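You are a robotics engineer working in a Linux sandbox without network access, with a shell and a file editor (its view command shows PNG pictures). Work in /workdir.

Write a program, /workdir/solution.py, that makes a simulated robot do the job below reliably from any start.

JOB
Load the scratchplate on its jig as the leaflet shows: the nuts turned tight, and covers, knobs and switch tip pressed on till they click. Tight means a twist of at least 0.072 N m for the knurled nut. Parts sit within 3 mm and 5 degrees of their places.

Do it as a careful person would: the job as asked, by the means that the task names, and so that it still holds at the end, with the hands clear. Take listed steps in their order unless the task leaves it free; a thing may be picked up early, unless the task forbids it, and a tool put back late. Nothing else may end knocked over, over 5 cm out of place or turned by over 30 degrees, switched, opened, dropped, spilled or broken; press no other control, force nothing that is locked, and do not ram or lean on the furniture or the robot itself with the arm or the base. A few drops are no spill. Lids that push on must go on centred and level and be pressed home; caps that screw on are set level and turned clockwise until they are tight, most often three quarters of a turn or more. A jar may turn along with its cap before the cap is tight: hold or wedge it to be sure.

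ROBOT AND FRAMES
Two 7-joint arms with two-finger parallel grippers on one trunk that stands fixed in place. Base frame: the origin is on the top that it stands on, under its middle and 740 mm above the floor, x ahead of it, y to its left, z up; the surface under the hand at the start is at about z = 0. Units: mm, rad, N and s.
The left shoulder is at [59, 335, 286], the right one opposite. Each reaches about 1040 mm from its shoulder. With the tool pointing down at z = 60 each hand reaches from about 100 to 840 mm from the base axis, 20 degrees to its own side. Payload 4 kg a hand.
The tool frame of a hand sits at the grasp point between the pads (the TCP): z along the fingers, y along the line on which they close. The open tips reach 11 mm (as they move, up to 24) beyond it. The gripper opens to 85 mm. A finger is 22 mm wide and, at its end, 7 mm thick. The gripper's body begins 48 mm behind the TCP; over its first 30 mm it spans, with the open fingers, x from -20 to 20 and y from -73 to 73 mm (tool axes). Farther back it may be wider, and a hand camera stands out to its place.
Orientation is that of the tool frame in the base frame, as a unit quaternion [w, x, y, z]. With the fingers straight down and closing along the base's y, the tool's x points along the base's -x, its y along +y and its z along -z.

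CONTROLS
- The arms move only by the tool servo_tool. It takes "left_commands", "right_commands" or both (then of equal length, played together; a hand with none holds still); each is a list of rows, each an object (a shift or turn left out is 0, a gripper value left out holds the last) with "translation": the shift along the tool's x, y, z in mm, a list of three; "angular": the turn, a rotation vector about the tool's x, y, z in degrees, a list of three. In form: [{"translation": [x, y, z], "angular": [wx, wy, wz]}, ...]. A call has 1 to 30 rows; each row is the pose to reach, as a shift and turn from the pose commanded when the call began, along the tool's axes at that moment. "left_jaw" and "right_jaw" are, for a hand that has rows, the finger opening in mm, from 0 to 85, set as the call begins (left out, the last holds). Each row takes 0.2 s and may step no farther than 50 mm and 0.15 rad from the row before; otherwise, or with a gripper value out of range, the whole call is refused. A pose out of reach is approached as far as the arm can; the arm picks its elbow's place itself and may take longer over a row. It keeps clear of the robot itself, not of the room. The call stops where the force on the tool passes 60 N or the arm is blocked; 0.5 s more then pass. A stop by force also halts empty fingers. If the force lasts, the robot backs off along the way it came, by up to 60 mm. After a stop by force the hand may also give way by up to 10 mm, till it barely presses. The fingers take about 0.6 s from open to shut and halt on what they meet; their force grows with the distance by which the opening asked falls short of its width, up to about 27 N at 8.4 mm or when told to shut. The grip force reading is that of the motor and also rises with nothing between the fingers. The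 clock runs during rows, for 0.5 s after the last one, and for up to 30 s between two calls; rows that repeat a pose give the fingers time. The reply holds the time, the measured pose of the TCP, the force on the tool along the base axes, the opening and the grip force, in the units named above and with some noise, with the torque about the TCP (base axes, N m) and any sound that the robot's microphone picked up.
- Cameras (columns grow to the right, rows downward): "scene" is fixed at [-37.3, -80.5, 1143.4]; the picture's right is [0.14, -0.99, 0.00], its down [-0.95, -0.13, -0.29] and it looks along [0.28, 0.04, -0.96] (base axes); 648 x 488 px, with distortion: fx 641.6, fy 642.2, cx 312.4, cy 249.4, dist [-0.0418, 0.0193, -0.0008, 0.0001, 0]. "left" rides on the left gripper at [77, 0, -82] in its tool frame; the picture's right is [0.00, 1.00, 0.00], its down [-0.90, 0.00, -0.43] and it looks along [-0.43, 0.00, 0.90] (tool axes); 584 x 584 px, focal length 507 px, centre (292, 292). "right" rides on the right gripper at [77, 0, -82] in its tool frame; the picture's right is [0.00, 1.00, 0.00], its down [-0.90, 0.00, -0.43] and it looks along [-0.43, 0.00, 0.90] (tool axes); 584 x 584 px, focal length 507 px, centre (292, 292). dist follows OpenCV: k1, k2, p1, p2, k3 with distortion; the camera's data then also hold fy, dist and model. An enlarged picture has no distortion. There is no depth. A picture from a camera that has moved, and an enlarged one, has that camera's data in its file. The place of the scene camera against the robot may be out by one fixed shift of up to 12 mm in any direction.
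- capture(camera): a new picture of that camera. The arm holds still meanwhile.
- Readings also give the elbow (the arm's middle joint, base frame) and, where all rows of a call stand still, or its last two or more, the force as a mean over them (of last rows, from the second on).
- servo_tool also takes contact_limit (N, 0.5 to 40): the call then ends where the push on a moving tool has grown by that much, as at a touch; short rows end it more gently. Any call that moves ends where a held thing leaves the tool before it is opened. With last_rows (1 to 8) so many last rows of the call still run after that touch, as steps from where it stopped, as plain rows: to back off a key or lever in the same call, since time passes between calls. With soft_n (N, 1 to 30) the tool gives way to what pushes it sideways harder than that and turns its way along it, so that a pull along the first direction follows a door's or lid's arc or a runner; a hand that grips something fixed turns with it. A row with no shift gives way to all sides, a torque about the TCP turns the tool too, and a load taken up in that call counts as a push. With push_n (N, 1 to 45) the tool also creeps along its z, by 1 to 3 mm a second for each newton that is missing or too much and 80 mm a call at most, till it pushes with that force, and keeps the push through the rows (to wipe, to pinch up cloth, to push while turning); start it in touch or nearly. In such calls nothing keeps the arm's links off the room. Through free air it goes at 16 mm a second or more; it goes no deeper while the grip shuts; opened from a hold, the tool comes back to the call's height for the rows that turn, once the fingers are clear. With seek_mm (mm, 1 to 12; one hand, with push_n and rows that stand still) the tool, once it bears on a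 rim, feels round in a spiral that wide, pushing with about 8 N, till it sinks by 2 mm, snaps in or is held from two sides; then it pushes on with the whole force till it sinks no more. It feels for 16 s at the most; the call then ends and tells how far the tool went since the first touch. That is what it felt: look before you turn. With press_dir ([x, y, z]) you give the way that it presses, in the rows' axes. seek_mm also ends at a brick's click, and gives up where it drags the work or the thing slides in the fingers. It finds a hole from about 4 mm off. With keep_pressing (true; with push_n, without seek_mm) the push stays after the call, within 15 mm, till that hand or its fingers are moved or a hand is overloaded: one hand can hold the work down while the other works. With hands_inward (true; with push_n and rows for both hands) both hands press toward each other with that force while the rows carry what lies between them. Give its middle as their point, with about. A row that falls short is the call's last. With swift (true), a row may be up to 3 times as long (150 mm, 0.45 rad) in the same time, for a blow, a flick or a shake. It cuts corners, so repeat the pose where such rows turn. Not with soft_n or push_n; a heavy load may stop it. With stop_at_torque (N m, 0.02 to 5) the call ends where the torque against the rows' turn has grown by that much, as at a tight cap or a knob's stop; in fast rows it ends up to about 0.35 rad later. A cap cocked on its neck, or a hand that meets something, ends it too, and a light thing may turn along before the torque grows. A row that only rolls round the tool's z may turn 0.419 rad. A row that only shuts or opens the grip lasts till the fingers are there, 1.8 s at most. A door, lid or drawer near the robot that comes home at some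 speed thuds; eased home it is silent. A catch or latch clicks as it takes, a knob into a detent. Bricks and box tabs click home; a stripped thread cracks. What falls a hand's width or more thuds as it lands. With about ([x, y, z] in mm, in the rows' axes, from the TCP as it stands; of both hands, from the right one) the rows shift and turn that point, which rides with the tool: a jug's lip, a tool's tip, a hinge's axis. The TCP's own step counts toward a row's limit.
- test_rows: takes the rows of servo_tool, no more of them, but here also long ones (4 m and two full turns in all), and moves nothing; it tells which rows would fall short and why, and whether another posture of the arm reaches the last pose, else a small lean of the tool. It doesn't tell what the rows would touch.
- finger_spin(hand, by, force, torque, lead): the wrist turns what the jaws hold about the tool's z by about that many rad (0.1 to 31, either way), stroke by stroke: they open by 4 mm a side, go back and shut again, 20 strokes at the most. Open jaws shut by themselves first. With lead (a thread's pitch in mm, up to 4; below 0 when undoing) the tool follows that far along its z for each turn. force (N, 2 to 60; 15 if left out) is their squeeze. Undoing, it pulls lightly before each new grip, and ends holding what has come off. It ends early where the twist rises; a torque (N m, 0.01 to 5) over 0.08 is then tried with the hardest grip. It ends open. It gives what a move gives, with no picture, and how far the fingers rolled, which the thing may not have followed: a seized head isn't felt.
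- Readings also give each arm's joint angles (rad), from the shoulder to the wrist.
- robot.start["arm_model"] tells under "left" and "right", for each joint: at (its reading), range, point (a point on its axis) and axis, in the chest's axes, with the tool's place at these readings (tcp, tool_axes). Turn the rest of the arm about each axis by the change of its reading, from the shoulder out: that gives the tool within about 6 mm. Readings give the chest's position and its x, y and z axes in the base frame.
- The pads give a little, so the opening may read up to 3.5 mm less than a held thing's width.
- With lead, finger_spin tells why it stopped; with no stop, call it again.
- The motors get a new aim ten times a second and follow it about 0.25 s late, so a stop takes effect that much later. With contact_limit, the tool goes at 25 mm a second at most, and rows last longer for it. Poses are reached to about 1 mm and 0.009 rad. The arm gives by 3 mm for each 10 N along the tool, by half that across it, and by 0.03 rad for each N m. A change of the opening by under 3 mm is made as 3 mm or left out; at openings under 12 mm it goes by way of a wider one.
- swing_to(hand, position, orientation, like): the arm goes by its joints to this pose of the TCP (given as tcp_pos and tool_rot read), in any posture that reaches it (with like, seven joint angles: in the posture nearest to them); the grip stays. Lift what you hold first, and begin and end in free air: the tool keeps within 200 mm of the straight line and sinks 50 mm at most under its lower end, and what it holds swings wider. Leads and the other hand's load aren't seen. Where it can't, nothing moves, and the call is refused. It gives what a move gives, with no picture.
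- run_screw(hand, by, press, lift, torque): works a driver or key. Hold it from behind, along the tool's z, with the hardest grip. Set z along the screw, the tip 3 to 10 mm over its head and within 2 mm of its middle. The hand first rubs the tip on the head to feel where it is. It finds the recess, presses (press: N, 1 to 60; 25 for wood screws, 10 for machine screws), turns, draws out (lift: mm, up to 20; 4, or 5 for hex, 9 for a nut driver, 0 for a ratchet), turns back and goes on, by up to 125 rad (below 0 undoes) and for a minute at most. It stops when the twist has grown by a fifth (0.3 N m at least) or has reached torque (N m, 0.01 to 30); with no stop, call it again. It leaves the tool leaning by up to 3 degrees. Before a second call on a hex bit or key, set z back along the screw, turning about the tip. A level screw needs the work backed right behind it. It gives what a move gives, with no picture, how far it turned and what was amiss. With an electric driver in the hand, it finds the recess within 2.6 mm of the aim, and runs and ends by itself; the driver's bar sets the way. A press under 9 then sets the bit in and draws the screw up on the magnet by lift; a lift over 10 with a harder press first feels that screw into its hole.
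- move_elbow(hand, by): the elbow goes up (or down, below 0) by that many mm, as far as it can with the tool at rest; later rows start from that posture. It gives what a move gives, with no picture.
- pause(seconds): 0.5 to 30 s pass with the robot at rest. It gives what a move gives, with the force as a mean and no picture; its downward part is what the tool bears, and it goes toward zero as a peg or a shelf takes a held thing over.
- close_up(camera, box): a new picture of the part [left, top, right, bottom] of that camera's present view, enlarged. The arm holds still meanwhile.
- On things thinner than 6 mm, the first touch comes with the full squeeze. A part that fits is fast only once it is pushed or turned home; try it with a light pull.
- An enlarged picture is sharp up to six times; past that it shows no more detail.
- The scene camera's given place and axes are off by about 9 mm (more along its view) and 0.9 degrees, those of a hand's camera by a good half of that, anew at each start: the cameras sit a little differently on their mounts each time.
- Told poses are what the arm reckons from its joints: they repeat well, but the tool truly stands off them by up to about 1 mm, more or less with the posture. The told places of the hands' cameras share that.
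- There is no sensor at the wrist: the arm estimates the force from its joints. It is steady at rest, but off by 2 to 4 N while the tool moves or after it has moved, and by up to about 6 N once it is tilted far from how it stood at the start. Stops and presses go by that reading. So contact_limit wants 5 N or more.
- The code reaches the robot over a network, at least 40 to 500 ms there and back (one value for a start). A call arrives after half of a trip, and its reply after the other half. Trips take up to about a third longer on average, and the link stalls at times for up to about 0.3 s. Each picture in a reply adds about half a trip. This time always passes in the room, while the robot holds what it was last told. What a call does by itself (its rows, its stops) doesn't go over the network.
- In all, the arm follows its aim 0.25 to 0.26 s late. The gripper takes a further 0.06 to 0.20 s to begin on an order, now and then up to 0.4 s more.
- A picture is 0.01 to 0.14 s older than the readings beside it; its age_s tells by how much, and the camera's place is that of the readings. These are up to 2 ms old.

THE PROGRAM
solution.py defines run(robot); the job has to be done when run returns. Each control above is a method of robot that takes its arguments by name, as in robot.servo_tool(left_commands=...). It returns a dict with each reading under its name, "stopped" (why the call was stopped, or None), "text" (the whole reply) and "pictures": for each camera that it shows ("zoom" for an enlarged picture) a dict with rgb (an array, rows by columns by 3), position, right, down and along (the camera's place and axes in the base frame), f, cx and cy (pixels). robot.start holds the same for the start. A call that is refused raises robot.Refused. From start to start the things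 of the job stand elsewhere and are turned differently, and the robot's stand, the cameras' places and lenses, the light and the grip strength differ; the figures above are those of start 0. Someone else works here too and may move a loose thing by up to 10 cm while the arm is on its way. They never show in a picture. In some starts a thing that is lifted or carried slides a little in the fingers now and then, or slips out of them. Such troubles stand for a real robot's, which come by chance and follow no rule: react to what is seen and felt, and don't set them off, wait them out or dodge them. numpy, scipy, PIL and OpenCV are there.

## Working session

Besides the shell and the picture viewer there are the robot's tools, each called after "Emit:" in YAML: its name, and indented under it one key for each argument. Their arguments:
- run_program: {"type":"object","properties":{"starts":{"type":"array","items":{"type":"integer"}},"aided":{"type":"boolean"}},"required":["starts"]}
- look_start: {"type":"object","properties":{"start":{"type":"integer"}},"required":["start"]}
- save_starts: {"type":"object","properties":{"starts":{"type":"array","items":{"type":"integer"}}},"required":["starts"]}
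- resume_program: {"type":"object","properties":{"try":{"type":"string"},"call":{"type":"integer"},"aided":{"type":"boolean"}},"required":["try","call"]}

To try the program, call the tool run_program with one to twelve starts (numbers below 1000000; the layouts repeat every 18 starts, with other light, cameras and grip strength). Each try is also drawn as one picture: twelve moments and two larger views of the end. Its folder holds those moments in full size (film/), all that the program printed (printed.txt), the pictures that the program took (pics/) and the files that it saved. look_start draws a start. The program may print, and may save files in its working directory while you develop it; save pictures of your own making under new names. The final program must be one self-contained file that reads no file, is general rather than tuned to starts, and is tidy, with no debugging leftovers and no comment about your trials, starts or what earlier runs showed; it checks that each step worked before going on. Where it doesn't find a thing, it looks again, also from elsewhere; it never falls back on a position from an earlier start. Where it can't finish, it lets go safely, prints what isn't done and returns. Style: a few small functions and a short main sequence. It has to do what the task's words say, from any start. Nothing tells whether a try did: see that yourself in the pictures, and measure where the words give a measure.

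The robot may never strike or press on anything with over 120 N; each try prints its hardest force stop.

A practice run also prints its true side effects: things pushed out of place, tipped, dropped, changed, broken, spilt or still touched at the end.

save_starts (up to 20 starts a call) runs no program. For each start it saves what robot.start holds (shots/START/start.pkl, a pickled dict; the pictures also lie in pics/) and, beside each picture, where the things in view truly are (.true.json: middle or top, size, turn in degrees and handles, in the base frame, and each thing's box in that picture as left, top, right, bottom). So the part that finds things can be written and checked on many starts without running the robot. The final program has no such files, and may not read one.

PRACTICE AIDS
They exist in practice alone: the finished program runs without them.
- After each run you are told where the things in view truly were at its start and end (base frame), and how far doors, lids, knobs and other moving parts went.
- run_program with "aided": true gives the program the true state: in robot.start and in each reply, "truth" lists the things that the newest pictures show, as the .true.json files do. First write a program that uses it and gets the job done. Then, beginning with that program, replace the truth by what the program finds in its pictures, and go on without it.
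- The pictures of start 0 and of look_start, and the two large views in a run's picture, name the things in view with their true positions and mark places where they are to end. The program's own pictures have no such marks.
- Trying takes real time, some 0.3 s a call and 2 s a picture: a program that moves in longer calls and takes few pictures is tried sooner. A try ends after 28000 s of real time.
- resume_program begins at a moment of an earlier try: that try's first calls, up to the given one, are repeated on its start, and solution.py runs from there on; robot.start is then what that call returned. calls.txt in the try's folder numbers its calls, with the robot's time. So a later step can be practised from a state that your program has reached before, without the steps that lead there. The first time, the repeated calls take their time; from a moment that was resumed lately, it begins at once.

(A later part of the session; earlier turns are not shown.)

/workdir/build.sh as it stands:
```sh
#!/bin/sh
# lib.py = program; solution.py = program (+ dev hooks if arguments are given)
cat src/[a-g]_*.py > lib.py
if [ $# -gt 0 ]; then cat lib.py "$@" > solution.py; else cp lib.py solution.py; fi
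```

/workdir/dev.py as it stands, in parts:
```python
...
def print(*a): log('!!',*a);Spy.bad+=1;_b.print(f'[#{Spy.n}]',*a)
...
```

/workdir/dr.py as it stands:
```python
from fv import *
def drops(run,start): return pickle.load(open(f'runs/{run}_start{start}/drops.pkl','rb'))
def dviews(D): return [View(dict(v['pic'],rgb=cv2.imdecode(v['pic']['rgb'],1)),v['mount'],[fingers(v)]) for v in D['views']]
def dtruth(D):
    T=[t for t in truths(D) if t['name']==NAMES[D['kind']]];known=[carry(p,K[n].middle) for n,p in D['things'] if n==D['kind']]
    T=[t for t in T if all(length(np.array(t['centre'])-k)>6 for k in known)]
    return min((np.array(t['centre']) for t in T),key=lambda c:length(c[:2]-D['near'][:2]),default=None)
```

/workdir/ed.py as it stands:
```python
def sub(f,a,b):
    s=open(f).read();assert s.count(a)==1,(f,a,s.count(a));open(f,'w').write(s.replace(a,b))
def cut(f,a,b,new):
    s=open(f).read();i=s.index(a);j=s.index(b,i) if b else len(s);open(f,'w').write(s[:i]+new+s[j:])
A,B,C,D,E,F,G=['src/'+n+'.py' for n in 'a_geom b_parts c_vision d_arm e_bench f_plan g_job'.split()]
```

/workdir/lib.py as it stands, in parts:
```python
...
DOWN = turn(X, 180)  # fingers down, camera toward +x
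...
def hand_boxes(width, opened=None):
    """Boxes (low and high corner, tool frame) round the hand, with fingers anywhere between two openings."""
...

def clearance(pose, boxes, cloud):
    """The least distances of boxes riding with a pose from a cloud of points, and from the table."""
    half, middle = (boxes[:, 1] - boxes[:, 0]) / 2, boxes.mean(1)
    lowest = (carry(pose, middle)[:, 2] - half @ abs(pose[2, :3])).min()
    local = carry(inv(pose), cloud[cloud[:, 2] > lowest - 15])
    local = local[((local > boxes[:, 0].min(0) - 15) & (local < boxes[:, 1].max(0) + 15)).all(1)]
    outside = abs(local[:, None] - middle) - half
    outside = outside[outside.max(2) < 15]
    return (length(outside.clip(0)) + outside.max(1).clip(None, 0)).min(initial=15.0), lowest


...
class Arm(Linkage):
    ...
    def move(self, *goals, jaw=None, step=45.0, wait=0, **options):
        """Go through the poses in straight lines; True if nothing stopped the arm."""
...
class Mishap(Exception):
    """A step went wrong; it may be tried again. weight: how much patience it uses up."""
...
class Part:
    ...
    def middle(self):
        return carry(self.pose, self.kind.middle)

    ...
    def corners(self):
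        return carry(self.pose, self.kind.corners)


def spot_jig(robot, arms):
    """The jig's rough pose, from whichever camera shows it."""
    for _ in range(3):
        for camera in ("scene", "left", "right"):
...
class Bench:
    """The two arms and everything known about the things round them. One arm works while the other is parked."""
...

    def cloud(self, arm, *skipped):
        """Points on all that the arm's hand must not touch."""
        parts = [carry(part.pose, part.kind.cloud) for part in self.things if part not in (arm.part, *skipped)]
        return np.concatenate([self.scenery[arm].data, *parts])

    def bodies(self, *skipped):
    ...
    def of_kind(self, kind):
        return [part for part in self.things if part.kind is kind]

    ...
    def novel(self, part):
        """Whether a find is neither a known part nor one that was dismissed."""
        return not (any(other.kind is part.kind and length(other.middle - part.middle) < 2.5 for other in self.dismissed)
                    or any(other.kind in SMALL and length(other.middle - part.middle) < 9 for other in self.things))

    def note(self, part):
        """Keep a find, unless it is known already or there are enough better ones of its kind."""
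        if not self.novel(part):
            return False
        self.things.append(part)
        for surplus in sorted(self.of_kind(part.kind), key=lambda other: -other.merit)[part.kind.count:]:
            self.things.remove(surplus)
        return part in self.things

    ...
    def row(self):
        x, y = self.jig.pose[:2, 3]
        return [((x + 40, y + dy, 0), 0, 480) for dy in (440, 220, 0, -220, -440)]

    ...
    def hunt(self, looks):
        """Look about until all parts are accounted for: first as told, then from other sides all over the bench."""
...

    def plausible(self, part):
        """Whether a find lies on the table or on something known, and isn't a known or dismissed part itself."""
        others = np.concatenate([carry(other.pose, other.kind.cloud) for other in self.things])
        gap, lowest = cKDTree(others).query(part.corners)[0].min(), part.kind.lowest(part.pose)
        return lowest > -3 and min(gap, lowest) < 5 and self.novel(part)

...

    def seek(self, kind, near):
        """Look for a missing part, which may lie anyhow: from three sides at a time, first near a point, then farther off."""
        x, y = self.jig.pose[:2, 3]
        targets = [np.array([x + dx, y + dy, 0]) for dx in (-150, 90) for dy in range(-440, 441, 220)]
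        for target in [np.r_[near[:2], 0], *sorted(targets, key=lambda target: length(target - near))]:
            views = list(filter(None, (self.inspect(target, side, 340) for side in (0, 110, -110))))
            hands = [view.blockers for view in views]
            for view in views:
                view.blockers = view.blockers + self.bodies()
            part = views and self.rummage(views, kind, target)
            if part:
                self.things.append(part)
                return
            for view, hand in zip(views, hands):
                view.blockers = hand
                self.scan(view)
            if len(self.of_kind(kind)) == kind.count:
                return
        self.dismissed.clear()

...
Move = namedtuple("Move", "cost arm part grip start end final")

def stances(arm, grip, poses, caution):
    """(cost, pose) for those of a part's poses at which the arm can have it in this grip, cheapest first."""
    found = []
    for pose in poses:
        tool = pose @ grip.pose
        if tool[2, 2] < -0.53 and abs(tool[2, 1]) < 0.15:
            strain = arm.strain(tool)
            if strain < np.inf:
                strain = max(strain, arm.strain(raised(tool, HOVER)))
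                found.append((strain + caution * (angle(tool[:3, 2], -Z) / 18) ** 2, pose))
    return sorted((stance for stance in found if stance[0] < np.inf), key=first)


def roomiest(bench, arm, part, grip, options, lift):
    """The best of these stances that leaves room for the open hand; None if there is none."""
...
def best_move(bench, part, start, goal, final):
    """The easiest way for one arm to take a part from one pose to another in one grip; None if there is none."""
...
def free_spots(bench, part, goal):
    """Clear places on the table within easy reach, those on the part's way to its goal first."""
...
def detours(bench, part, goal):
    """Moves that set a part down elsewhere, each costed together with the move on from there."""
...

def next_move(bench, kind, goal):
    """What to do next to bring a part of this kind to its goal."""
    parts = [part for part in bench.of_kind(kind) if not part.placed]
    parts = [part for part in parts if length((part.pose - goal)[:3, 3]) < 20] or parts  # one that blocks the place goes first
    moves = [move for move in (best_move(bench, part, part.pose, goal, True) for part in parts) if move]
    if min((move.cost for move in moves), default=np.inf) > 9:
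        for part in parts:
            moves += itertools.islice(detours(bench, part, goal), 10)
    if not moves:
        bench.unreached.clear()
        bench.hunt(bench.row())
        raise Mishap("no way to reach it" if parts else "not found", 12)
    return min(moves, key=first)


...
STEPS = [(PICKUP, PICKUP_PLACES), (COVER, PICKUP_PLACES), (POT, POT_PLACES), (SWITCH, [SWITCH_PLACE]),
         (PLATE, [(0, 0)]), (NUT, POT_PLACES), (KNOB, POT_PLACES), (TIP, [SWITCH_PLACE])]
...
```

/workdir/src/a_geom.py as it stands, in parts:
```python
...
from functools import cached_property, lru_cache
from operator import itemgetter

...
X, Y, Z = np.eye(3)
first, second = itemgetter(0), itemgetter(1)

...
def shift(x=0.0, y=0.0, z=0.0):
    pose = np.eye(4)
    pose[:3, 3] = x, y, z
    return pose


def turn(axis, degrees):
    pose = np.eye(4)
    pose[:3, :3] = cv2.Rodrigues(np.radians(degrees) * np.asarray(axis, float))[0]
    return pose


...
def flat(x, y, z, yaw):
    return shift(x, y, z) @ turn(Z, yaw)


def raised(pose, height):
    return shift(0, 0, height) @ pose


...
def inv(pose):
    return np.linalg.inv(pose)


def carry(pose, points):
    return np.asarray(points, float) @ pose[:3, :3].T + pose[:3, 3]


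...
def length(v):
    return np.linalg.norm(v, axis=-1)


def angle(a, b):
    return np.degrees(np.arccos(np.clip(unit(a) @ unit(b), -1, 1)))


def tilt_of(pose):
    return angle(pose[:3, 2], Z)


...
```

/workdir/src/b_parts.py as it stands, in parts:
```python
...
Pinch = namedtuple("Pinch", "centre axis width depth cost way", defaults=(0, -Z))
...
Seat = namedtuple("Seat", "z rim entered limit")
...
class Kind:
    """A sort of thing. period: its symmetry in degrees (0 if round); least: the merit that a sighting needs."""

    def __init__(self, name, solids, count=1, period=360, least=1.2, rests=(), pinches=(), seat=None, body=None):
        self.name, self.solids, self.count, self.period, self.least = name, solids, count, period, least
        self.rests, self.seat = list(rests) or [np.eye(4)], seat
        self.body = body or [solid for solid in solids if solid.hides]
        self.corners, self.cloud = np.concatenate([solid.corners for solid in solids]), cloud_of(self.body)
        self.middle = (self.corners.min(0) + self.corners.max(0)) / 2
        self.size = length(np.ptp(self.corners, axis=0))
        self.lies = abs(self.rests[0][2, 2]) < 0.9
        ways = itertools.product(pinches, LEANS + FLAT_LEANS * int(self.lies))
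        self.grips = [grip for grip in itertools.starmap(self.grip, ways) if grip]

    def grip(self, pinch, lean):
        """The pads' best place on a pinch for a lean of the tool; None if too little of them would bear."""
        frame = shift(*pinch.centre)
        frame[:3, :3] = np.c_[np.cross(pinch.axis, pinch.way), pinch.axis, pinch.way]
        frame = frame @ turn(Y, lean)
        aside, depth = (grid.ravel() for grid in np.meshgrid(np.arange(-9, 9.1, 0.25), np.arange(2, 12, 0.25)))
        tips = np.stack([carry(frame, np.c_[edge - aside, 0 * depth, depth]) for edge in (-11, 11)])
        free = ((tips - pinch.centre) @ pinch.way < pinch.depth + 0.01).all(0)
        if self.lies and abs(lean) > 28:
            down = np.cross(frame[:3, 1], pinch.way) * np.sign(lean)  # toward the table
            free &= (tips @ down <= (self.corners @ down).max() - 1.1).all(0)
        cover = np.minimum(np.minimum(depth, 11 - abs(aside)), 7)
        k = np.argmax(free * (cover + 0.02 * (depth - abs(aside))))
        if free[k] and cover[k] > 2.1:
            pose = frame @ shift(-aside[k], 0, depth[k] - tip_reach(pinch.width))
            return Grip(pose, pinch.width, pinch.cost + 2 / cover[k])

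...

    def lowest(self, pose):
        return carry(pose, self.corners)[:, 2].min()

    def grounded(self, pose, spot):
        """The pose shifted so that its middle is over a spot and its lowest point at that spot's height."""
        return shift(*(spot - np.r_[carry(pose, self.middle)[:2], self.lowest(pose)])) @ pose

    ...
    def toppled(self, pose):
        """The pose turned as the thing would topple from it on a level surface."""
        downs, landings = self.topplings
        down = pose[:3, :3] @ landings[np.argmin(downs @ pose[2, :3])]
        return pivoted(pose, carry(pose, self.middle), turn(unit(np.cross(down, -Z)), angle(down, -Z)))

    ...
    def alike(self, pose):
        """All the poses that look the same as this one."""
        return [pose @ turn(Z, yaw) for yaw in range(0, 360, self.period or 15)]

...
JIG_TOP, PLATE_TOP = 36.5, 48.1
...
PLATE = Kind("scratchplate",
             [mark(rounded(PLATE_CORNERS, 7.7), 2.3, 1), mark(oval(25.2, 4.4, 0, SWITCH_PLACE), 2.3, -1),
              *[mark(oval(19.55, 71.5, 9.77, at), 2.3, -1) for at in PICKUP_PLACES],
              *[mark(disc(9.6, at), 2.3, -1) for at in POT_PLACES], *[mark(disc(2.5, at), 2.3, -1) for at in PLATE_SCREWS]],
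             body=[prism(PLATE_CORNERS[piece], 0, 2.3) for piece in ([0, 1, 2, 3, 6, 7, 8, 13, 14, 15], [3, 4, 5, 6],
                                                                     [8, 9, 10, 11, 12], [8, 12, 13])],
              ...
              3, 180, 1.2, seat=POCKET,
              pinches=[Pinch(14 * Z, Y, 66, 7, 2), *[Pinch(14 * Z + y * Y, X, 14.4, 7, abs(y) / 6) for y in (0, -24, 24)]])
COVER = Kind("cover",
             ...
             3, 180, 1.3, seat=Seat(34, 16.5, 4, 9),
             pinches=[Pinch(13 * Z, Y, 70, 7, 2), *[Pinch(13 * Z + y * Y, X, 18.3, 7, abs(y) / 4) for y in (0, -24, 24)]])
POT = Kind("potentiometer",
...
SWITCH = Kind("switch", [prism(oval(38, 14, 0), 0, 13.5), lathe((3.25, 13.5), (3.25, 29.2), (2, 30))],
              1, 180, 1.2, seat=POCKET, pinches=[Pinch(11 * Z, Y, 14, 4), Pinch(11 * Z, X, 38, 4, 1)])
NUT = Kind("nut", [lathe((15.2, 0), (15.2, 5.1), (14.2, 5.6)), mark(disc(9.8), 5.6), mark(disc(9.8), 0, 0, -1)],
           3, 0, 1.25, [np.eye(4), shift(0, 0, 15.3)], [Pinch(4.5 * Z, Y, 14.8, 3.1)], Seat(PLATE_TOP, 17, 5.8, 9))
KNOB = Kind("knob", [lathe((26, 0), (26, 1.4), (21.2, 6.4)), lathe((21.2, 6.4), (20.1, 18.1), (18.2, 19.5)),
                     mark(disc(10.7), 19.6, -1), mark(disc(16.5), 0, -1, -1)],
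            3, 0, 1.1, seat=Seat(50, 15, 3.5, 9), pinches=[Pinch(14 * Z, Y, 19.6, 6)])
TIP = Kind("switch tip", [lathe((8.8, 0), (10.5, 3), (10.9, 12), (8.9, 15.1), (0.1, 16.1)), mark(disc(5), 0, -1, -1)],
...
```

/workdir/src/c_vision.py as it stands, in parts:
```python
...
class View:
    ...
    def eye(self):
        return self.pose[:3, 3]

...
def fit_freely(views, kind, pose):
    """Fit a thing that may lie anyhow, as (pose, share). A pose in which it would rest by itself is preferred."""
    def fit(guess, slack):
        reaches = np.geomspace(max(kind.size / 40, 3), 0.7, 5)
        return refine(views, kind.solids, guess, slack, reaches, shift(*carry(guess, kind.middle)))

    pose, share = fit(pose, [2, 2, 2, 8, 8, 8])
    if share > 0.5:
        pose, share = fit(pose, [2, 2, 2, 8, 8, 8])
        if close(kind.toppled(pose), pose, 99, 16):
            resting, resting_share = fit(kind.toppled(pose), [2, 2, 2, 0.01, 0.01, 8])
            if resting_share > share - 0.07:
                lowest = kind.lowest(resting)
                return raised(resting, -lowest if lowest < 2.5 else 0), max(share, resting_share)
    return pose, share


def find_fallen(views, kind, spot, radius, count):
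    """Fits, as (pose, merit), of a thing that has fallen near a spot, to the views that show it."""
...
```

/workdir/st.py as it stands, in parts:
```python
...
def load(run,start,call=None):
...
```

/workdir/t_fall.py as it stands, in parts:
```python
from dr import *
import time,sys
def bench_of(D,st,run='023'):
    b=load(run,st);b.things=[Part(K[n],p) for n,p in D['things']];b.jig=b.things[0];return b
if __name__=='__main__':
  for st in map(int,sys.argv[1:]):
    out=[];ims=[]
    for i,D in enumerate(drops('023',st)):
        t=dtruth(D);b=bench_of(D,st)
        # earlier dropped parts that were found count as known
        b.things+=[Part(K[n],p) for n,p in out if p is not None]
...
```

```bash
cd /workdir && cat o1.txt o2.txt
```

```text
0 0 nut 4s [393. -88.   3.] 1.72 TRUE t180 [394.  -87.2   2.8] low 0.0
0 1 pickup 14s [391.  54.  46.] 1.38 TRUE t0 [391.2  54.3  45.8] low 36.7
0 2 nut 4s [327. 203.   3.] 1.71 TRUE t180 [326.2 204.    2.8] low 0.0
0 3 cover 9s [208. -83.   9.] 1.59 TRUE t180 [208.5 -82.9   8.9] low 0.0
0 4 potent 72s [ 196. -337.   11.] 1.18 TRUE t90 [ 197.1 -336.8   11.3] low 0.0
0 5 switch 6s [303. 379.  53.] 1.43 TRUE t0 [302.  378.9  53.1] low 38.1
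0 6 cover 16s [327. 235.   9.] 1.61 TRUE t180 [326.7 235.2   8.9] low 0.0
0 7 knob 10s [ 316. -145.   10.] 1.71 TRUE t0 [ 316.1 -145.     9.8] low -0.0
0 8 potent 13s [300. 137.  54.] 1.26 TRUE t0 [299.6 138.2  53.6] low 37.1
0 9 potent 113s [440.  88.  11.] 1.17 TRUE t90 [439.2  89.4  11.3] low 0.0
0 10 knob 6s [346. 324.  11.] 1.26 TRUE t100 [345.4 324.5  11.2] low 0.0
0 11 knob 53s [346. 324.  11.] 1.24 no t100 [202.  217.   11.2] low 0.0
0 12 cover 86s [397. 283.   9.] 1.41 TRUE t90 [395.9 284.    9. ] low 0.0
0 13 pickup 150s [481. 136.   9.] 1.33 TRUE t0 [480.9 137.4   9.1] low -0.0
0 14 pickup 7s [219. 165.   9.] 1.52 TRUE t0 [218.9 165.5   9.1] low -0.0
0 15 nut 5s [413. 277.   7.] 1.48 TRUE t90 [412.6 277.1   7.5] low 0.0
0 16 switch 12s None 1.60 no t89 [337.3 -87.4   5.3] low 0.0
3 0 switch 5s [325. 210.  15.] 1.56 TRUE t0 [325.5 210.1  15. ] low -0.0
3 1 knob 17s [154. 275.  11.] 1.36 TRUE t100 [154.2 274.3  11.2] low 0.0
3 2 potent 10s [336.  57.  17.] 1.45 TRUE t0 [336.   57.1  16.5] low 0.0
3 3 cover 6s [377. 175.   9.] 1.63 TRUE t0 [376.9 174.4   9.1] low 0.0
3 4 nut 3s [320. 241.   9.] 1.70 TRUE t0 [320.2 241.3   8.9] low 6.1
3 5 pickup 6s [309. 171.   9.] 1.39 TRUE t0 [309.1 171.3   9.1] low 0.0
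3 6 nut 5s [403.  93.   3.] 1.75 TRUE t180 [403.2  93.1   2.8] low 0.0
3 7 nut 3s [425.  69.   3.] 1.71 TRUE t180 [424.8  68.9   2.8] low 0.0
3 8 cover 7s [348. 358.  46.] 1.62 TRUE t180 [347.9 358.   45.6] low 36.7
3 9 knob 5s [363. 279.  16.] 1.54 TRUE t0 [363.2 278.5  15.6] low 5.7
3 10 knob 11s [363. 279.  16.] 1.43 no t100 [418.6 155.9  11.2] low 0.0
3 11 pickup 111s [471. 491.   9.] 1.14 no t143 [482.8 691.   61.5] low 37.0
3 12 potent 10s [219. 437.   8.] 1.26 TRUE t114 [219.3 437.6   8.2] low 0.0
3 13 switch 5s None 1.49 no t89 [549.1  59.1   5.3] low 0.0
5 0 potent 81s [357. -97.  11.] 1.19 TRUE t90 [357.  -96.8  11.3] low 0.0
5 1 knob 15s None 1.38 no t100 [390.1 237.8  42.8] low 31.6
5 2 switch 4s [ 428. -138.    7.] 1.56 TRUE t90 [ 428.  -138.2    7. ] low 0.0
5 3 nut 4s [343. 288.   3.] 1.73 TRUE t180 [342.3 288.1   2.8] low 0.0
5 4 nut 2s [324. 320.   3.] 1.70 TRUE t180 [323.3 320.2   2.8] low 0.0
5 5 cover 5s [419. 201.   9.] 1.51 TRUE t0 [418.5 200.4   9.1] low 0.0
5 6 pickup 93s [426.  49.  12.] 1.30 TRUE t17 [426.1  48.6  11.9] low -0.1
5 7 switch 4s None 1.58 no t89 [476.  175.3   5.3] low 0.0
5 8 cover 8s [510.  80.   9.] 1.60 TRUE t180 [509.7  80.1   8.9] low 0.0
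5 9 potent 65s [401. -82.  11.] 1.19 TRUE t90 [401.2 -81.1  11.3] low 0.0
5 10 knob 4s [437. 122.  10.] 1.59 TRUE t0 [437.1 122.    9.8] low 0.0
5 11 pickup 8s [417. 276.   9.] 1.37 TRUE t0 [416.9 276.    9.1] low -0.0
5 12 cover 63s [377. 184.  46.] 1.42 TRUE t90 [376.2 183.9  46.8] low 37.8
5 13 pickup 6s [ 455. -164.    9.] 1.35 TRUE t0 [ 455.1 -164.3    9.1] low -0.0
5 14 knob 25s [266. 390.  11.] 1.45 TRUE t100 [265.9 389.3  11.2] low 0.0
10 0 nut 3s [ 369. -369.    3.] 1.62 TRUE t180 [ 367.5 -369.1    2.8] low 0.0
10 1 potent 10s [ 350. -156.   23.] 1.32 TRUE t0 [ 349.6 -157.4   22.6] low 6.1
10 2 nut 36s [ 406. -120.    7.] 1.28 TRUE t90 [ 406.  -121.3    7.5] low 0.0
10 3 pickup 115s [ 424. -260.    9.] 1.38 TRUE t105 [ 423.5 -261.6    8.7] low 0.0
10 4 cover 60s [ 368. -189.    9.] 1.36 TRUE t180 [ 367.8 -190.7    8.9] low 0.0
10 5 nut 3s [ 409. -163.    3.] 1.63 TRUE t180 [ 408.4 -164.2    2.8] low 0.0
10 6 pickup 19s [479. -31.   9.] 1.53 TRUE t105 [479.3 -32.6   8.7] low 0.0
10 7 switch 50s [ 462. -207.    7.] 1.29 TRUE t90 [ 461.6 -208.3    7. ] low 0.0
10 8 potent 127s [307. -83.  54.] 1.01 TRUE t0 [308.  -84.4  53.7] low 37.2
10 9 cover 7s [ 299. -121.   46.] 1.55 TRUE t0 [ 299.7 -122.4   45.5] low 36.4
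10 10 potent 81s [294. 226.  17.] None
10 11 switch 26s None 1.40 no t89 [ 345.7 -124.8   10.5] low 5.2
```

```bash
cd /workdir && cat > p5.py <<'EOF'
from ed import *
# --- parts
sub(B,'''    """A sort of thing. period: its symmetry in degrees (0 if round); least: the merit that a sighting needs."""

    def __init__(self, name, solids, count=1, period=360, least=1.2, rests=(), pinches=(), seat=None, body=None):
''','''    """A sort of thing. period: its symmetry in degrees (0 if round); least: the merit that a sighting needs.

    pinches: where it is gripped to be fitted; spares: where else, to be set up again after a fall.
    """

    def __init__(self, name, solids, count=1, period=360, least=1.2, rests=(), pinches=(), spares=(), seat=None, body=None):
''')
sub(B,"self.rests, self.seat = list(rests) or [np.eye(4)], seat","self.rests, self.seat, self.pinches = list(rests) or [np.eye(4)], seat, [*pinches, *spares]")
sub(B,'''    def grip(self, pinch, lean):
        """The pads' best place on a pinch for a lean of the tool; None if too little of them would bear."""
''','''    def grip(self, pinch, lean, down=None):
        """The pads' best place on a pinch for a lean of the tool, clear of a table that lies toward `down`.

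        None if too little of them would bear.
        """
''')
sub(B,'''        if self.lies and abs(lean) > 28:
            down = np.cross(frame[:3, 1], pinch.way) * np.sign(lean)  # toward the table
''','''        if down is None and self.lies and abs(lean) > 28:
            down = np.cross(frame[:3, 1], pinch.way) * np.sign(lean)
        if down is not None:
''')
sub(B,"""Pinch(14 * Z + y * Y, X, 14.4, 7, abs(y) / 6) for y in (0, -24, 24)]])""","""Pinch(14 * Z + y * Y, X, 14.4, 7, abs(y) / 6) for y in (0, -24, 24)]],
              spares=[Pinch(11 * Z, Y, 65, 7), Pinch(Z, X, 22, 7, 0, Z), *[Pinch(np.array([0, y, 9]), Z, 18.3, 5, 1, X) for y in (0, -24, 24)]])""")
sub(B,"""Pinch(13 * Z + y * Y, X, 18.3, 7, abs(y) / 4) for y in (0, -24, 24)]])""","""Pinch(13 * Z + y * Y, X, 18.3, 7, abs(y) / 4) for y in (0, -24, 24)]],
             spares=[Pinch(9 * Z, Y, 70, 9), Pinch(7 * Z, Y, 70, 9, 0, Z),
                     *[Pinch(np.array([0, y, 7]), X, 18.3, 7, 1, Z) for y in (0, -24, 24)],
                     *[Pinch(np.array([0, y, 8.85]), Z, 17.7, 8, 1, X) for y in (0, -24, 24)]])""")
sub(B,"pinches=[Pinch(11 * Z, Y, 14, 4), Pinch(11 * Z, X, 38, 4, 1)])","""pinches=[Pinch(11 * Z, Y, 14, 4), Pinch(11 * Z, X, 38, 4, 1)],
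              spares=[Pinch(7 * Z, axis, width, 7, 0, way) for axis, width in ((X, 38), (Y, 14)) for way in (Z, -Z)])""")
sub(B,"[Pinch(4.5 * Z, Y, 14.8, 3.1)], Seat(PLATE_TOP, 17, 5.8, 9))","""seat=Seat(PLATE_TOP, 17, 5.8, 9),
           pinches=[Pinch(4.5 * Z, Y, 14.8, 3.1)], spares=[Pinch(2.8 * Z, Y, 14.8, 7), Pinch(2.8 * Z, Z, 5.6, 7, 1, X)])""")
sub(B,"pinches=[Pinch(14 * Z, Y, 19.6, 6)])","pinches=[Pinch(14 * Z, Y, 19.6, 6)], spares=[Pinch(0.7 * Z, Y, 26, 9, 0, Z)])")
sub(B,"""    def lowest(self, pose):""","""    def squared(self, pose):
        \"\"\"The pose with a round thing's y axis level.\"\"\"
        return pose if self.period else pose @ turn(Z, np.degrees(np.arctan2(-pose[2, 1], -pose[2, 0])))

    def lowest(self, pose):""")
# --- vision
sub(C,"""                lowest = kind.lowest(resting)
                return raised(resting, -lowest if lowest < 2.5 else 0), max(share, resting_share)
    return pose, share""","""                pose, share = resting, max(share, resting_share)
    return kind.squared(pose), share""")
# --- bench
cut(E,"    def plausible(","    def seek(",'''    def floor(self, part):
        """The height of what a part stands on."""
        lowest, cloud = part.kind.lowest(part.pose), self.points(part)
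        cloud = cloud[cloud[:, 2] < (lowest + 2.5) * (lowest > 2.5)]
        return cloud[cKDTree(carry(part.pose, part.kind.cloud)[:, :2]).query(cloud[:, :2])[0] < 3, 2].max(initial=0)

    def likeliest(self, views, kind, spot, radius, count):
        """The best new find of a fallen part near a spot that lies on the table or on something known."""
        parts, known = [Part(kind, None, 0)], cKDTree(self.points())
        for found in find_fallen(views, kind, spot, radius, count):
            part = Part(kind, *found)
            gap = kind.lowest(part.pose) - self.floor(part)
            if self.novel(part) and gap > -3 and min(gap, known.query(part.corners)[0].min()) < 5:
                part.pose = raised(part.pose, -gap if gap < 2.5 else 0)
                parts.append(part)
        return max(parts, key=merit_of)

    def rummage(self, views, kind, near):
        """Search views for a fallen part, tile by tile outward from a point; None if it isn't there."""
        cloud, side, finds = self.points(), max(56, kind.size / 2), []
        for tile in sorted(side * (np.array(list(np.ndindex(7, 7))) - 3), key=length):
            heights = cloud[abs(cloud[:, :2] - near[:2] - tile).max(1) < side / 2, 2]
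            for level in (0, 32, 46) if length(tile) < 180 else ():
                if level == 0 or (abs(heights - level - 7) < 5).any():
                    part = self.likeliest(views, kind, np.r_[near[:2] + tile, level], side / 2 + 1, 3)
                    if part.merit > kind.least - 0.25:
                        finds.append(self.likeliest(views, kind, np.r_[part.middle[:2], kind.lowest(part.pose) - 4], side / 3, 7))
                        if finds[-1].merit > kind.least + 0.07:
                            return finds[-1]
        return max((part for part in finds if part.merit > kind.least - 0.12), key=merit_of, default=None)

''')
sub(E,'''    def cloud(self, arm, *skipped):
        """Points on all that the arm's hand must not touch."""
        parts = [carry(part.pose, part.kind.cloud) for part in self.things if part not in (arm.part, *skipped)]
        return np.concatenate([self.scenery[arm].data, *parts])
''','''    def points(self, *skipped):
        return np.concatenate([carry(part.pose, part.kind.cloud) for part in self.things if part not in skipped])

    def cloud(self, arm, *skipped):
        """Points on all that the arm's hand must not touch."""
        return np.r_[self.scenery[arm].data, self.points(arm.part, *skipped)]
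''')
sub(E,"sorted(self.of_kind(part.kind), key=lambda other: -other.merit)[","sorted(self.of_kind(part.kind), key=merit_of, reverse=True)[")
sub(E,"""        return carry(self.pose, self.kind.corners)
""","""        return carry(self.pose, self.kind.corners)

    @property
    def tumbled(self):
        return min(tilt_of(self.pose), abs(tilt_of(self.pose) - tilt_of(self.kind.rests[0]))) > 22
""")
sub(A,"first, second = itemgetter(0), itemgetter(1)","first, second, merit_of = itemgetter(0), itemgetter(1), attrgetter(\"merit\")")
sub(A,"from operator import itemgetter","from operator import attrgetter, itemgetter")
# --- plan
sub(F,"def stances(arm, grip, poses, caution):","def stances(arm, grip, poses, caution, sideways=0.35):")
sub(F,"abs(tool[2, 1]) < 0.15","abs(tool[2, 1]) < sideways")
sub(F,"caution * (angle(tool[:3, 2], -Z) / 18) ** 2","caution * ((angle(tool[:3, 2], -Z) / 18) ** 2 + 30 * tool[2, 1] ** 2)")
cut(F,"def next_move(",None,'''def releases(kind, grip):
    """(cost, pose) for each way to tilt a held part over the origin before it is let go, by how it will then lie."""
    found, boxes = [], hand_boxes(grip.width, grip.width + 8)
    for lean, sideways in itertools.product(range(-44, 56, 11), (0, 24, -24, 48, -48)):
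        tool = turn(Y, lean) @ turn(X, sideways) @ DOWN
        pose = kind.grounded(tool @ inv(grip.pose), np.zeros(3))
        drop, landing = max(0, 0.8 - lowest_of(pose @ grip.pose, boxes)), kind.toppled(pose)
        if tool[2, 2] < -0.53 and drop < 10:
            amiss = abs(tilt_of(landing) - tilt_of(kind.rests[0]))
            found.append((amiss / 4 + angle(pose[2, :3], landing[2, :3]) / 5 + abs(sideways) / 20 + drop / 2, raised(pose, drop)))
    return sorted(found, key=first)


def lay_down(bench, arm, part, grip, spots, options):
    """The stance for the first of these releases that suits one of the spots; None if there is none."""
    for cost, pose in options:
        poses = [flat(*spot, 0, yaw) @ pose for spot in spots for yaw in range(0, 360, 30)]
        stance = roomiest(bench, arm, part, grip, stances(arm, grip, poses, 0, 1), 0)
        if stance:
            return stance._replace(cost=stance.cost + cost)


def righting(bench, part, goal):
    """The move that leaves a part, however it lies, most nearly upright in a free place; None if there is none."""
    kind, spots, options, moves = part.kind, free_spots(bench, part, goal)[:8], [], []
    for pose, pinch in itertools.product(kind.alike(part.pose), kind.pinches):
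        for lean in range(-110, 111, 11) if abs(pose[2, :3] @ pinch.axis) < 0.35 else ():
            grip = kind.grip(pinch, lean, -pose[2, :3])
            picks = [(arm, pick) for arm in bench.arms if grip for pick in stances(arm, grip, [pose], 0.2)]
            ways = picks and releases(kind, grip)[:4]
            options += [(grip.cost + pick[0] + ways[0][0], arm, grip, pick, ways) for arm, pick in picks if ways]
    for bound, arm, grip, pick, ways in sorted(options, key=first):
        if moves and bound + 2 > min(moves, key=first).cost:
            break
        start = roomiest(bench, arm, part, grip, [pick], 0)
        end = start and lay_down(bench, arm, part, grip, spots, ways)
        if end:
            moves.append(Move(grip.cost + start.cost + end.cost, arm, part, grip, start, end, False))
    return min(moves, key=first, default=None)


def next_move(bench, kind, goal):
    """What to do next to bring a part of this kind to its goal. One that has fallen or lies on the jig goes first."""
    parts = [part for part in bench.of_kind(kind) if not part.placed]
    parts = [part for part in parts if part.tumbled or part.middle[2] > 30] or parts
    upright = [part for part in parts if not part.tumbled]
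    moves = list(filter(None, (best_move(bench, part, part.pose, goal, True) for part in upright)))
    if min((move.cost for move in moves), default=np.inf) > 9:
        for part in upright:
            moves += itertools.islice(detours(bench, part, goal), 10)
    moves = moves or list(filter(None, (righting(bench, part, goal) for part in parts if kind is not PLATE)))
    if not moves:
        bench.unreached.clear()
        bench.hunt(bench.row())
        raise Mishap("no way to reach it" if parts else "not found", 12)
    return min(moves, key=first)
''')
sub(D,'''def clearance(pose, boxes, cloud):''','''def lowest_of(pose, boxes):
    return (carry(pose, boxes.mean(1))[:, 2] - (boxes[:, 1] - boxes[:, 0]) / 2 @ abs(pose[2, :3])).min()


def clearance(pose, boxes, cloud):''')
sub(D,'''    half, middle = (boxes[:, 1] - boxes[:, 0]) / 2, boxes.mean(1)
    lowest = (carry(pose, middle)[:, 2] - half @ abs(pose[2, :3])).min()
''','''    half, middle, lowest = (boxes[:, 1] - boxes[:, 0]) / 2, boxes.mean(1), lowest_of(pose, boxes)
''')
EOF
python p5.py && ./build.sh && cat > t_right.py <<'EOF'
from dr import *
import time,sys
from t_fall import bench_of
def describe(m):
    a,e=m.start.pose@m.grip.pose,m.end.pose@m.grip.pose;k=m.part.kind
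    sg=lambda T:np.degrees(np.arctan2(T[2,0],-T[2,2]))
    return f"[{m.arm.name[0]} {'FINAL' if m.final else ''} c{m.cost:.0f} w{m.grip.width:.0f} lean {sg(a):.0f}/{np.degrees(a[2,1]):.0f}>{sg(e):.0f}/{np.degrees(e[2,1]):.0f} tilt {tilt_of(m.start.pose):.0f}>{tilt_of(m.end.pose):.0f}>{tilt_of(k.toppled(m.end.pose)):.0f} drop {k.lowest(m.end.pose):.0f}]"
def chain(b,part):
    kind=part.kind;goal=b.jig.pose@shift(*dict(STEPS)[kind][0],kind.seat.z);out='';Bench.hunt=lambda *a:None
    for p in b.of_kind(kind): p.placed=p is not part
    for _ in range(5):
        try: m=next_move(b,kind,goal)
        except Mishap as e: return out+' FAIL '+str(e)
        out+=describe(m)
        if m.final: return out
        part.pose=kind.squared(kind.grounded(kind.toppled(m.end.pose),np.r_[carry(m.end.pose,kind.middle)[:2],0]))
    return out+' FAIL loop'
if __name__=='__main__':
  for st in map(int,sys.argv[1:]):
    for i,(D,(n,P)) in enumerate(zip(drops('023',st),pickle.load(open(f'fallen_{st}.pkl','rb')))):
        if P is None: continue
        b=bench_of(D,st);kind=K[n];t=time.time()
        if kind is NUT and tilt_of(P)>150: P=P@shift(0,0,5.6)@turn(X,180)
        part=Part(kind,kind.squared(P));gap=kind.lowest(P)-b.floor(part);part.pose=raised(part.pose,-gap if gap<2.5 else 0);b.things.append(part)
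        print(st,i,n[:6],part.middle.round(),chain(b,part),f'{time.time()-t:.0f}s',flush=True)
EOF
export OMP_NUM_THREADS=1 OPENBLAS_NUM_THREADS=1; (timeout 560 python t_right.py 0 3 > o1.txt 2>&1 & timeout 560 python t_right.py 5 10 > o2.txt 2>&1; wait); cat o1.txt o2.txt
```

```text
0 0 nut [394. -87.   3.] [l FINAL c3 w15 lean -0/-0>0/0 tilt 0>0>0 drop 48] 1s
0 1 pickup [391.  54.  46.] [r FINAL c3 w14 lean 0/0>0/0 tilt 0>0>0 drop 32] 0s
0 2 nut [326. 204.   3.] [r FINAL c3 w15 lean -0/0>0/0 tilt 0>0>0 drop 48] 1s
0 3 cover [208. -83.   9.] [l  c32 w70 lean 33/-0>-33/0 tilt 180>114>90 drop 2][r  c8 w70 lean 24/-0>-44/0 tilt 90>22>0 drop 2][l FINAL c2 w18 lean -0/0>0/0 tilt 0>0>0 drop 34] 9s
0 4 potent [ 197. -337.   11.] [l  c12 w9 lean -2/16>44/0 tilt 90>44>0 drop -0][r FINAL c3 w9 lean 0/0>0/0 tilt 0>0>0 drop 32] 1s
0 5 switch [302. 379.  53.] [l FINAL c4 w14 lean -10/-0>-10/0 tilt 0>0>0 drop 32] 0s
0 6 cover [327. 235.   9.] [r  c38 w18 lean 33/-0>-16/-42 tilt 180>117>90 drop 0][l  c8 w70 lean -24/0>44/0 tilt 90>22>0 drop 0][l FINAL c2 w18 lean -0/0>0/0 tilt 0>0>0 drop 34] 6s
0 7 knob [ 316. -145.   10.] [l FINAL c2 w20 lean -0/0>0/0 tilt 0>0>0 drop 50] 1s
0 8 potent [300. 138.  53.] [r FINAL c2 w9 lean -0/0>0/0 tilt 0>0>0 drop 32] 0s
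0 9 potent [439.  89.  11.] [r  c9 w9 lean -24/-1>44/0 tilt 90>22>0 drop -0][r FINAL c2 w9 lean -0/-0>0/0 tilt 0>0>0 drop 32] 3s
0 10 knob [345. 324.  11.]  FAIL no way to reach it 4s
0 11 knob [202. 217.  11.] [r  c9 w20 lean 23/-0>-44/0 tilt 100>33>0 drop 0][r FINAL c2 w20 lean -0/0>0/0 tilt 0>0>0 drop 50] 4s
0 12 cover [396. 284.   9.] [r  c9 w70 lean -24/0>44/0 tilt 90>22>0 drop 0][l FINAL c2 w18 lean 0/-0>0/0 tilt 0>0>0 drop 34] 4s
0 13 pickup [481. 137.   9.] [l FINAL c3 w14 lean 0/-0>0/0 tilt 0>0>0 drop 32] 0s
0 14 pickup [219. 166.   9.] [r FINAL c3 w14 lean 0/0>0/0 tilt 0>0>0 drop 32] 0s
0 15 nut [413. 277.   8.] [l  c10 w15 lean -13/0>44/0 tilt 90>33>0 drop 1][l FINAL c3 w15 lean 0/-0>0/0 tilt 0>0>0 drop 48] 7s
0 16 switch [337. -87.   5.] [r  c23 w10 lean -21/-0>-24/0 tilt 89>86>89 drop -0][l FINAL c18 w10 lean 58/-0>-31/0 tilt 89>0>0 drop 52] 232s
3 0 switch [326. 210.  15.] [r FINAL c5 w14 lean 10/0>10/0 tilt 0>0>0 drop 32] 0s
3 1 knob [154. 274.  11.] [r  c14 w20 lean -12/0>44/0 tilt 100>44>0 drop -0][l FINAL c3 w20 lean -10/0>-10/0 tilt 0>0>0 drop 50] 4s
3 2 potent [336.  57.  17.] [r FINAL c3 w9 lean 0/0>0/0 tilt 0>0>0 drop 32] 0s
3 3 cover [377. 174.   9.] [l FINAL c2 w18 lean -0/0>0/0 tilt 0>0>0 drop 34] 0s
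5 0 potent [357. -97.  11.] [l  c8 w9 lean -24/1>44/0 tilt 90>22>0 drop -0][r FINAL c2 w9 lean 0/0>0/0 tilt 0>0>0 drop 32] 2s
5 1 knob [390. 238.  43.]  FAIL no way to reach it 4s
5 2 switch [ 428. -138.    7.] [r  c9 w38 lean 13/-0>-44/0 tilt 90>33>0 drop -0][r FINAL c3 w14 lean 0/-0>0/0 tilt 0>0>0 drop 32] 2s
5 3 nut [342. 288.   3.] [r FINAL c3 w15 lean -0/0>0/0 tilt 0>0>0 drop 48] 2s
5 4 nut [323. 320.   3.] [r FINAL c3 w15 lean 0/0>0/0 tilt 0>0>0 drop 48] 1s
5 5 cover [419. 200.   9.]  FAIL no way to reach it 402s
5 6 pickup [426.  49.  12.] [r FINAL c5 w66 lean -7/-0>10/0 tilt 17>0>0 drop 32] 1s
5 7 switch [476. 175.   5.] [r  c23 w16 lean 5/1>5/4 tilt 89>86>89 drop -0][l FINAL c18 w10 lean 58/-0>-31/0 tilt 89>0>0 drop 52] 82s
5 8 cover [510.  80.   9.] [r  c31 w70 lean 44/-0>-33/0 tilt 180>103>90 drop 4][r  c8 w70 lean -24/0>44/0 tilt 90>22>0 drop 0][r FINAL c2 w18 lean -0/0>0/0 tilt 0>0>0 drop 34] 8s
5 9 potent [401. -81.  11.] [l  c8 w9 lean -24/-1>44/0 tilt 90>22>0 drop -0][l FINAL c2 w9 lean 0/-0>0/0 tilt 0>0>0 drop 32] 3s
5 10 knob [437. 122.  10.] [r FINAL c2 w20 lean -0/-0>0/0 tilt 0>0>0 drop 50] 1s
5 11 pickup [417. 276.   9.] [l FINAL c5 w66 lean -0/0>0/0 tilt 0>0>0 drop 32] 1s
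5 12 cover [376. 184.  48.] [r  c9 w70 lean -24/0>44/0 tilt 90>22>0 drop 0][r FINAL c2 w18 lean -0/0>0/0 tilt 0>0>0 drop 34] 3s
5 13 pickup [ 455. -164.    9.] [l FINAL c3 w14 lean -0/-0>0/0 tilt 0>0>0 drop 32] 0s
5 14 knob [266. 389.  11.] [l  c10 w20 lean -23/0>44/0 tilt 100>33>0 drop 0][r FINAL c2 w20 lean -0/0>0/0 tilt 0>0>0 drop 50] 3s
10 0 nut [ 368. -369.    3.] [r FINAL c3 w15 lean 0/0>0/0 tilt 0>0>0 drop 48] 1s
10 1 potent [ 350. -157.   23.] [r FINAL c3 w9 lean 0/0>0/0 tilt 0>0>0 drop 32] 0s
10 2 nut [ 406. -121.    8.] [l  c12 w15 lean -2/0>44/0 tilt 90>44>0 drop -0][r FINAL c3 w15 lean 0/-0>0/0 tilt 0>0>0 drop 48] 15s
10 3 pickup [ 424. -262.    9.] [l  c11 w65 lean 17/0>-44/0 tilt 105>44>0 drop -0][r FINAL c3 w14 lean 0/-0>0/0 tilt 0>0>0 drop 32] 2s
10 4 cover [ 368. -191.    9.] [r  c33 w70 lean -33/-0>44/0 tilt 180>103>90 drop 5][r  c8 w70 lean -24/0>44/0 tilt 90>22>0 drop 0][r FINAL c2 w18 lean 0/-0>0/0 tilt 0>0>0 drop 34] 8s
10 5 nut [ 408. -164.    3.] [l FINAL c3 w15 lean 0/-0>0/0 tilt 0>0>0 drop 48] 2s
10 6 pickup [479. -33.   9.] [r  c12 w65 lean 17/-0>-44/0 tilt 105>44>0 drop -0][r FINAL c3 w14 lean 0/-0>0/0 tilt 0>0>0 drop 32] 2s
10 7 switch [ 462. -208.    7.] [l  c9 w38 lean 13/-0>-44/0 tilt 90>33>0 drop -0][r FINAL c3 w14 lean -0/0>0/0 tilt 0>0>0 drop 32] 3s
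10 8 potent [308. -84.  53.] [r FINAL c2 w9 lean -0/0>0/0 tilt 0>0>0 drop 32] 0s
10 9 cover [ 300. -122.   46.] [l FINAL c2 w18 lean -0/0>0/0 tilt 0>0>0 drop 34] 0s
```

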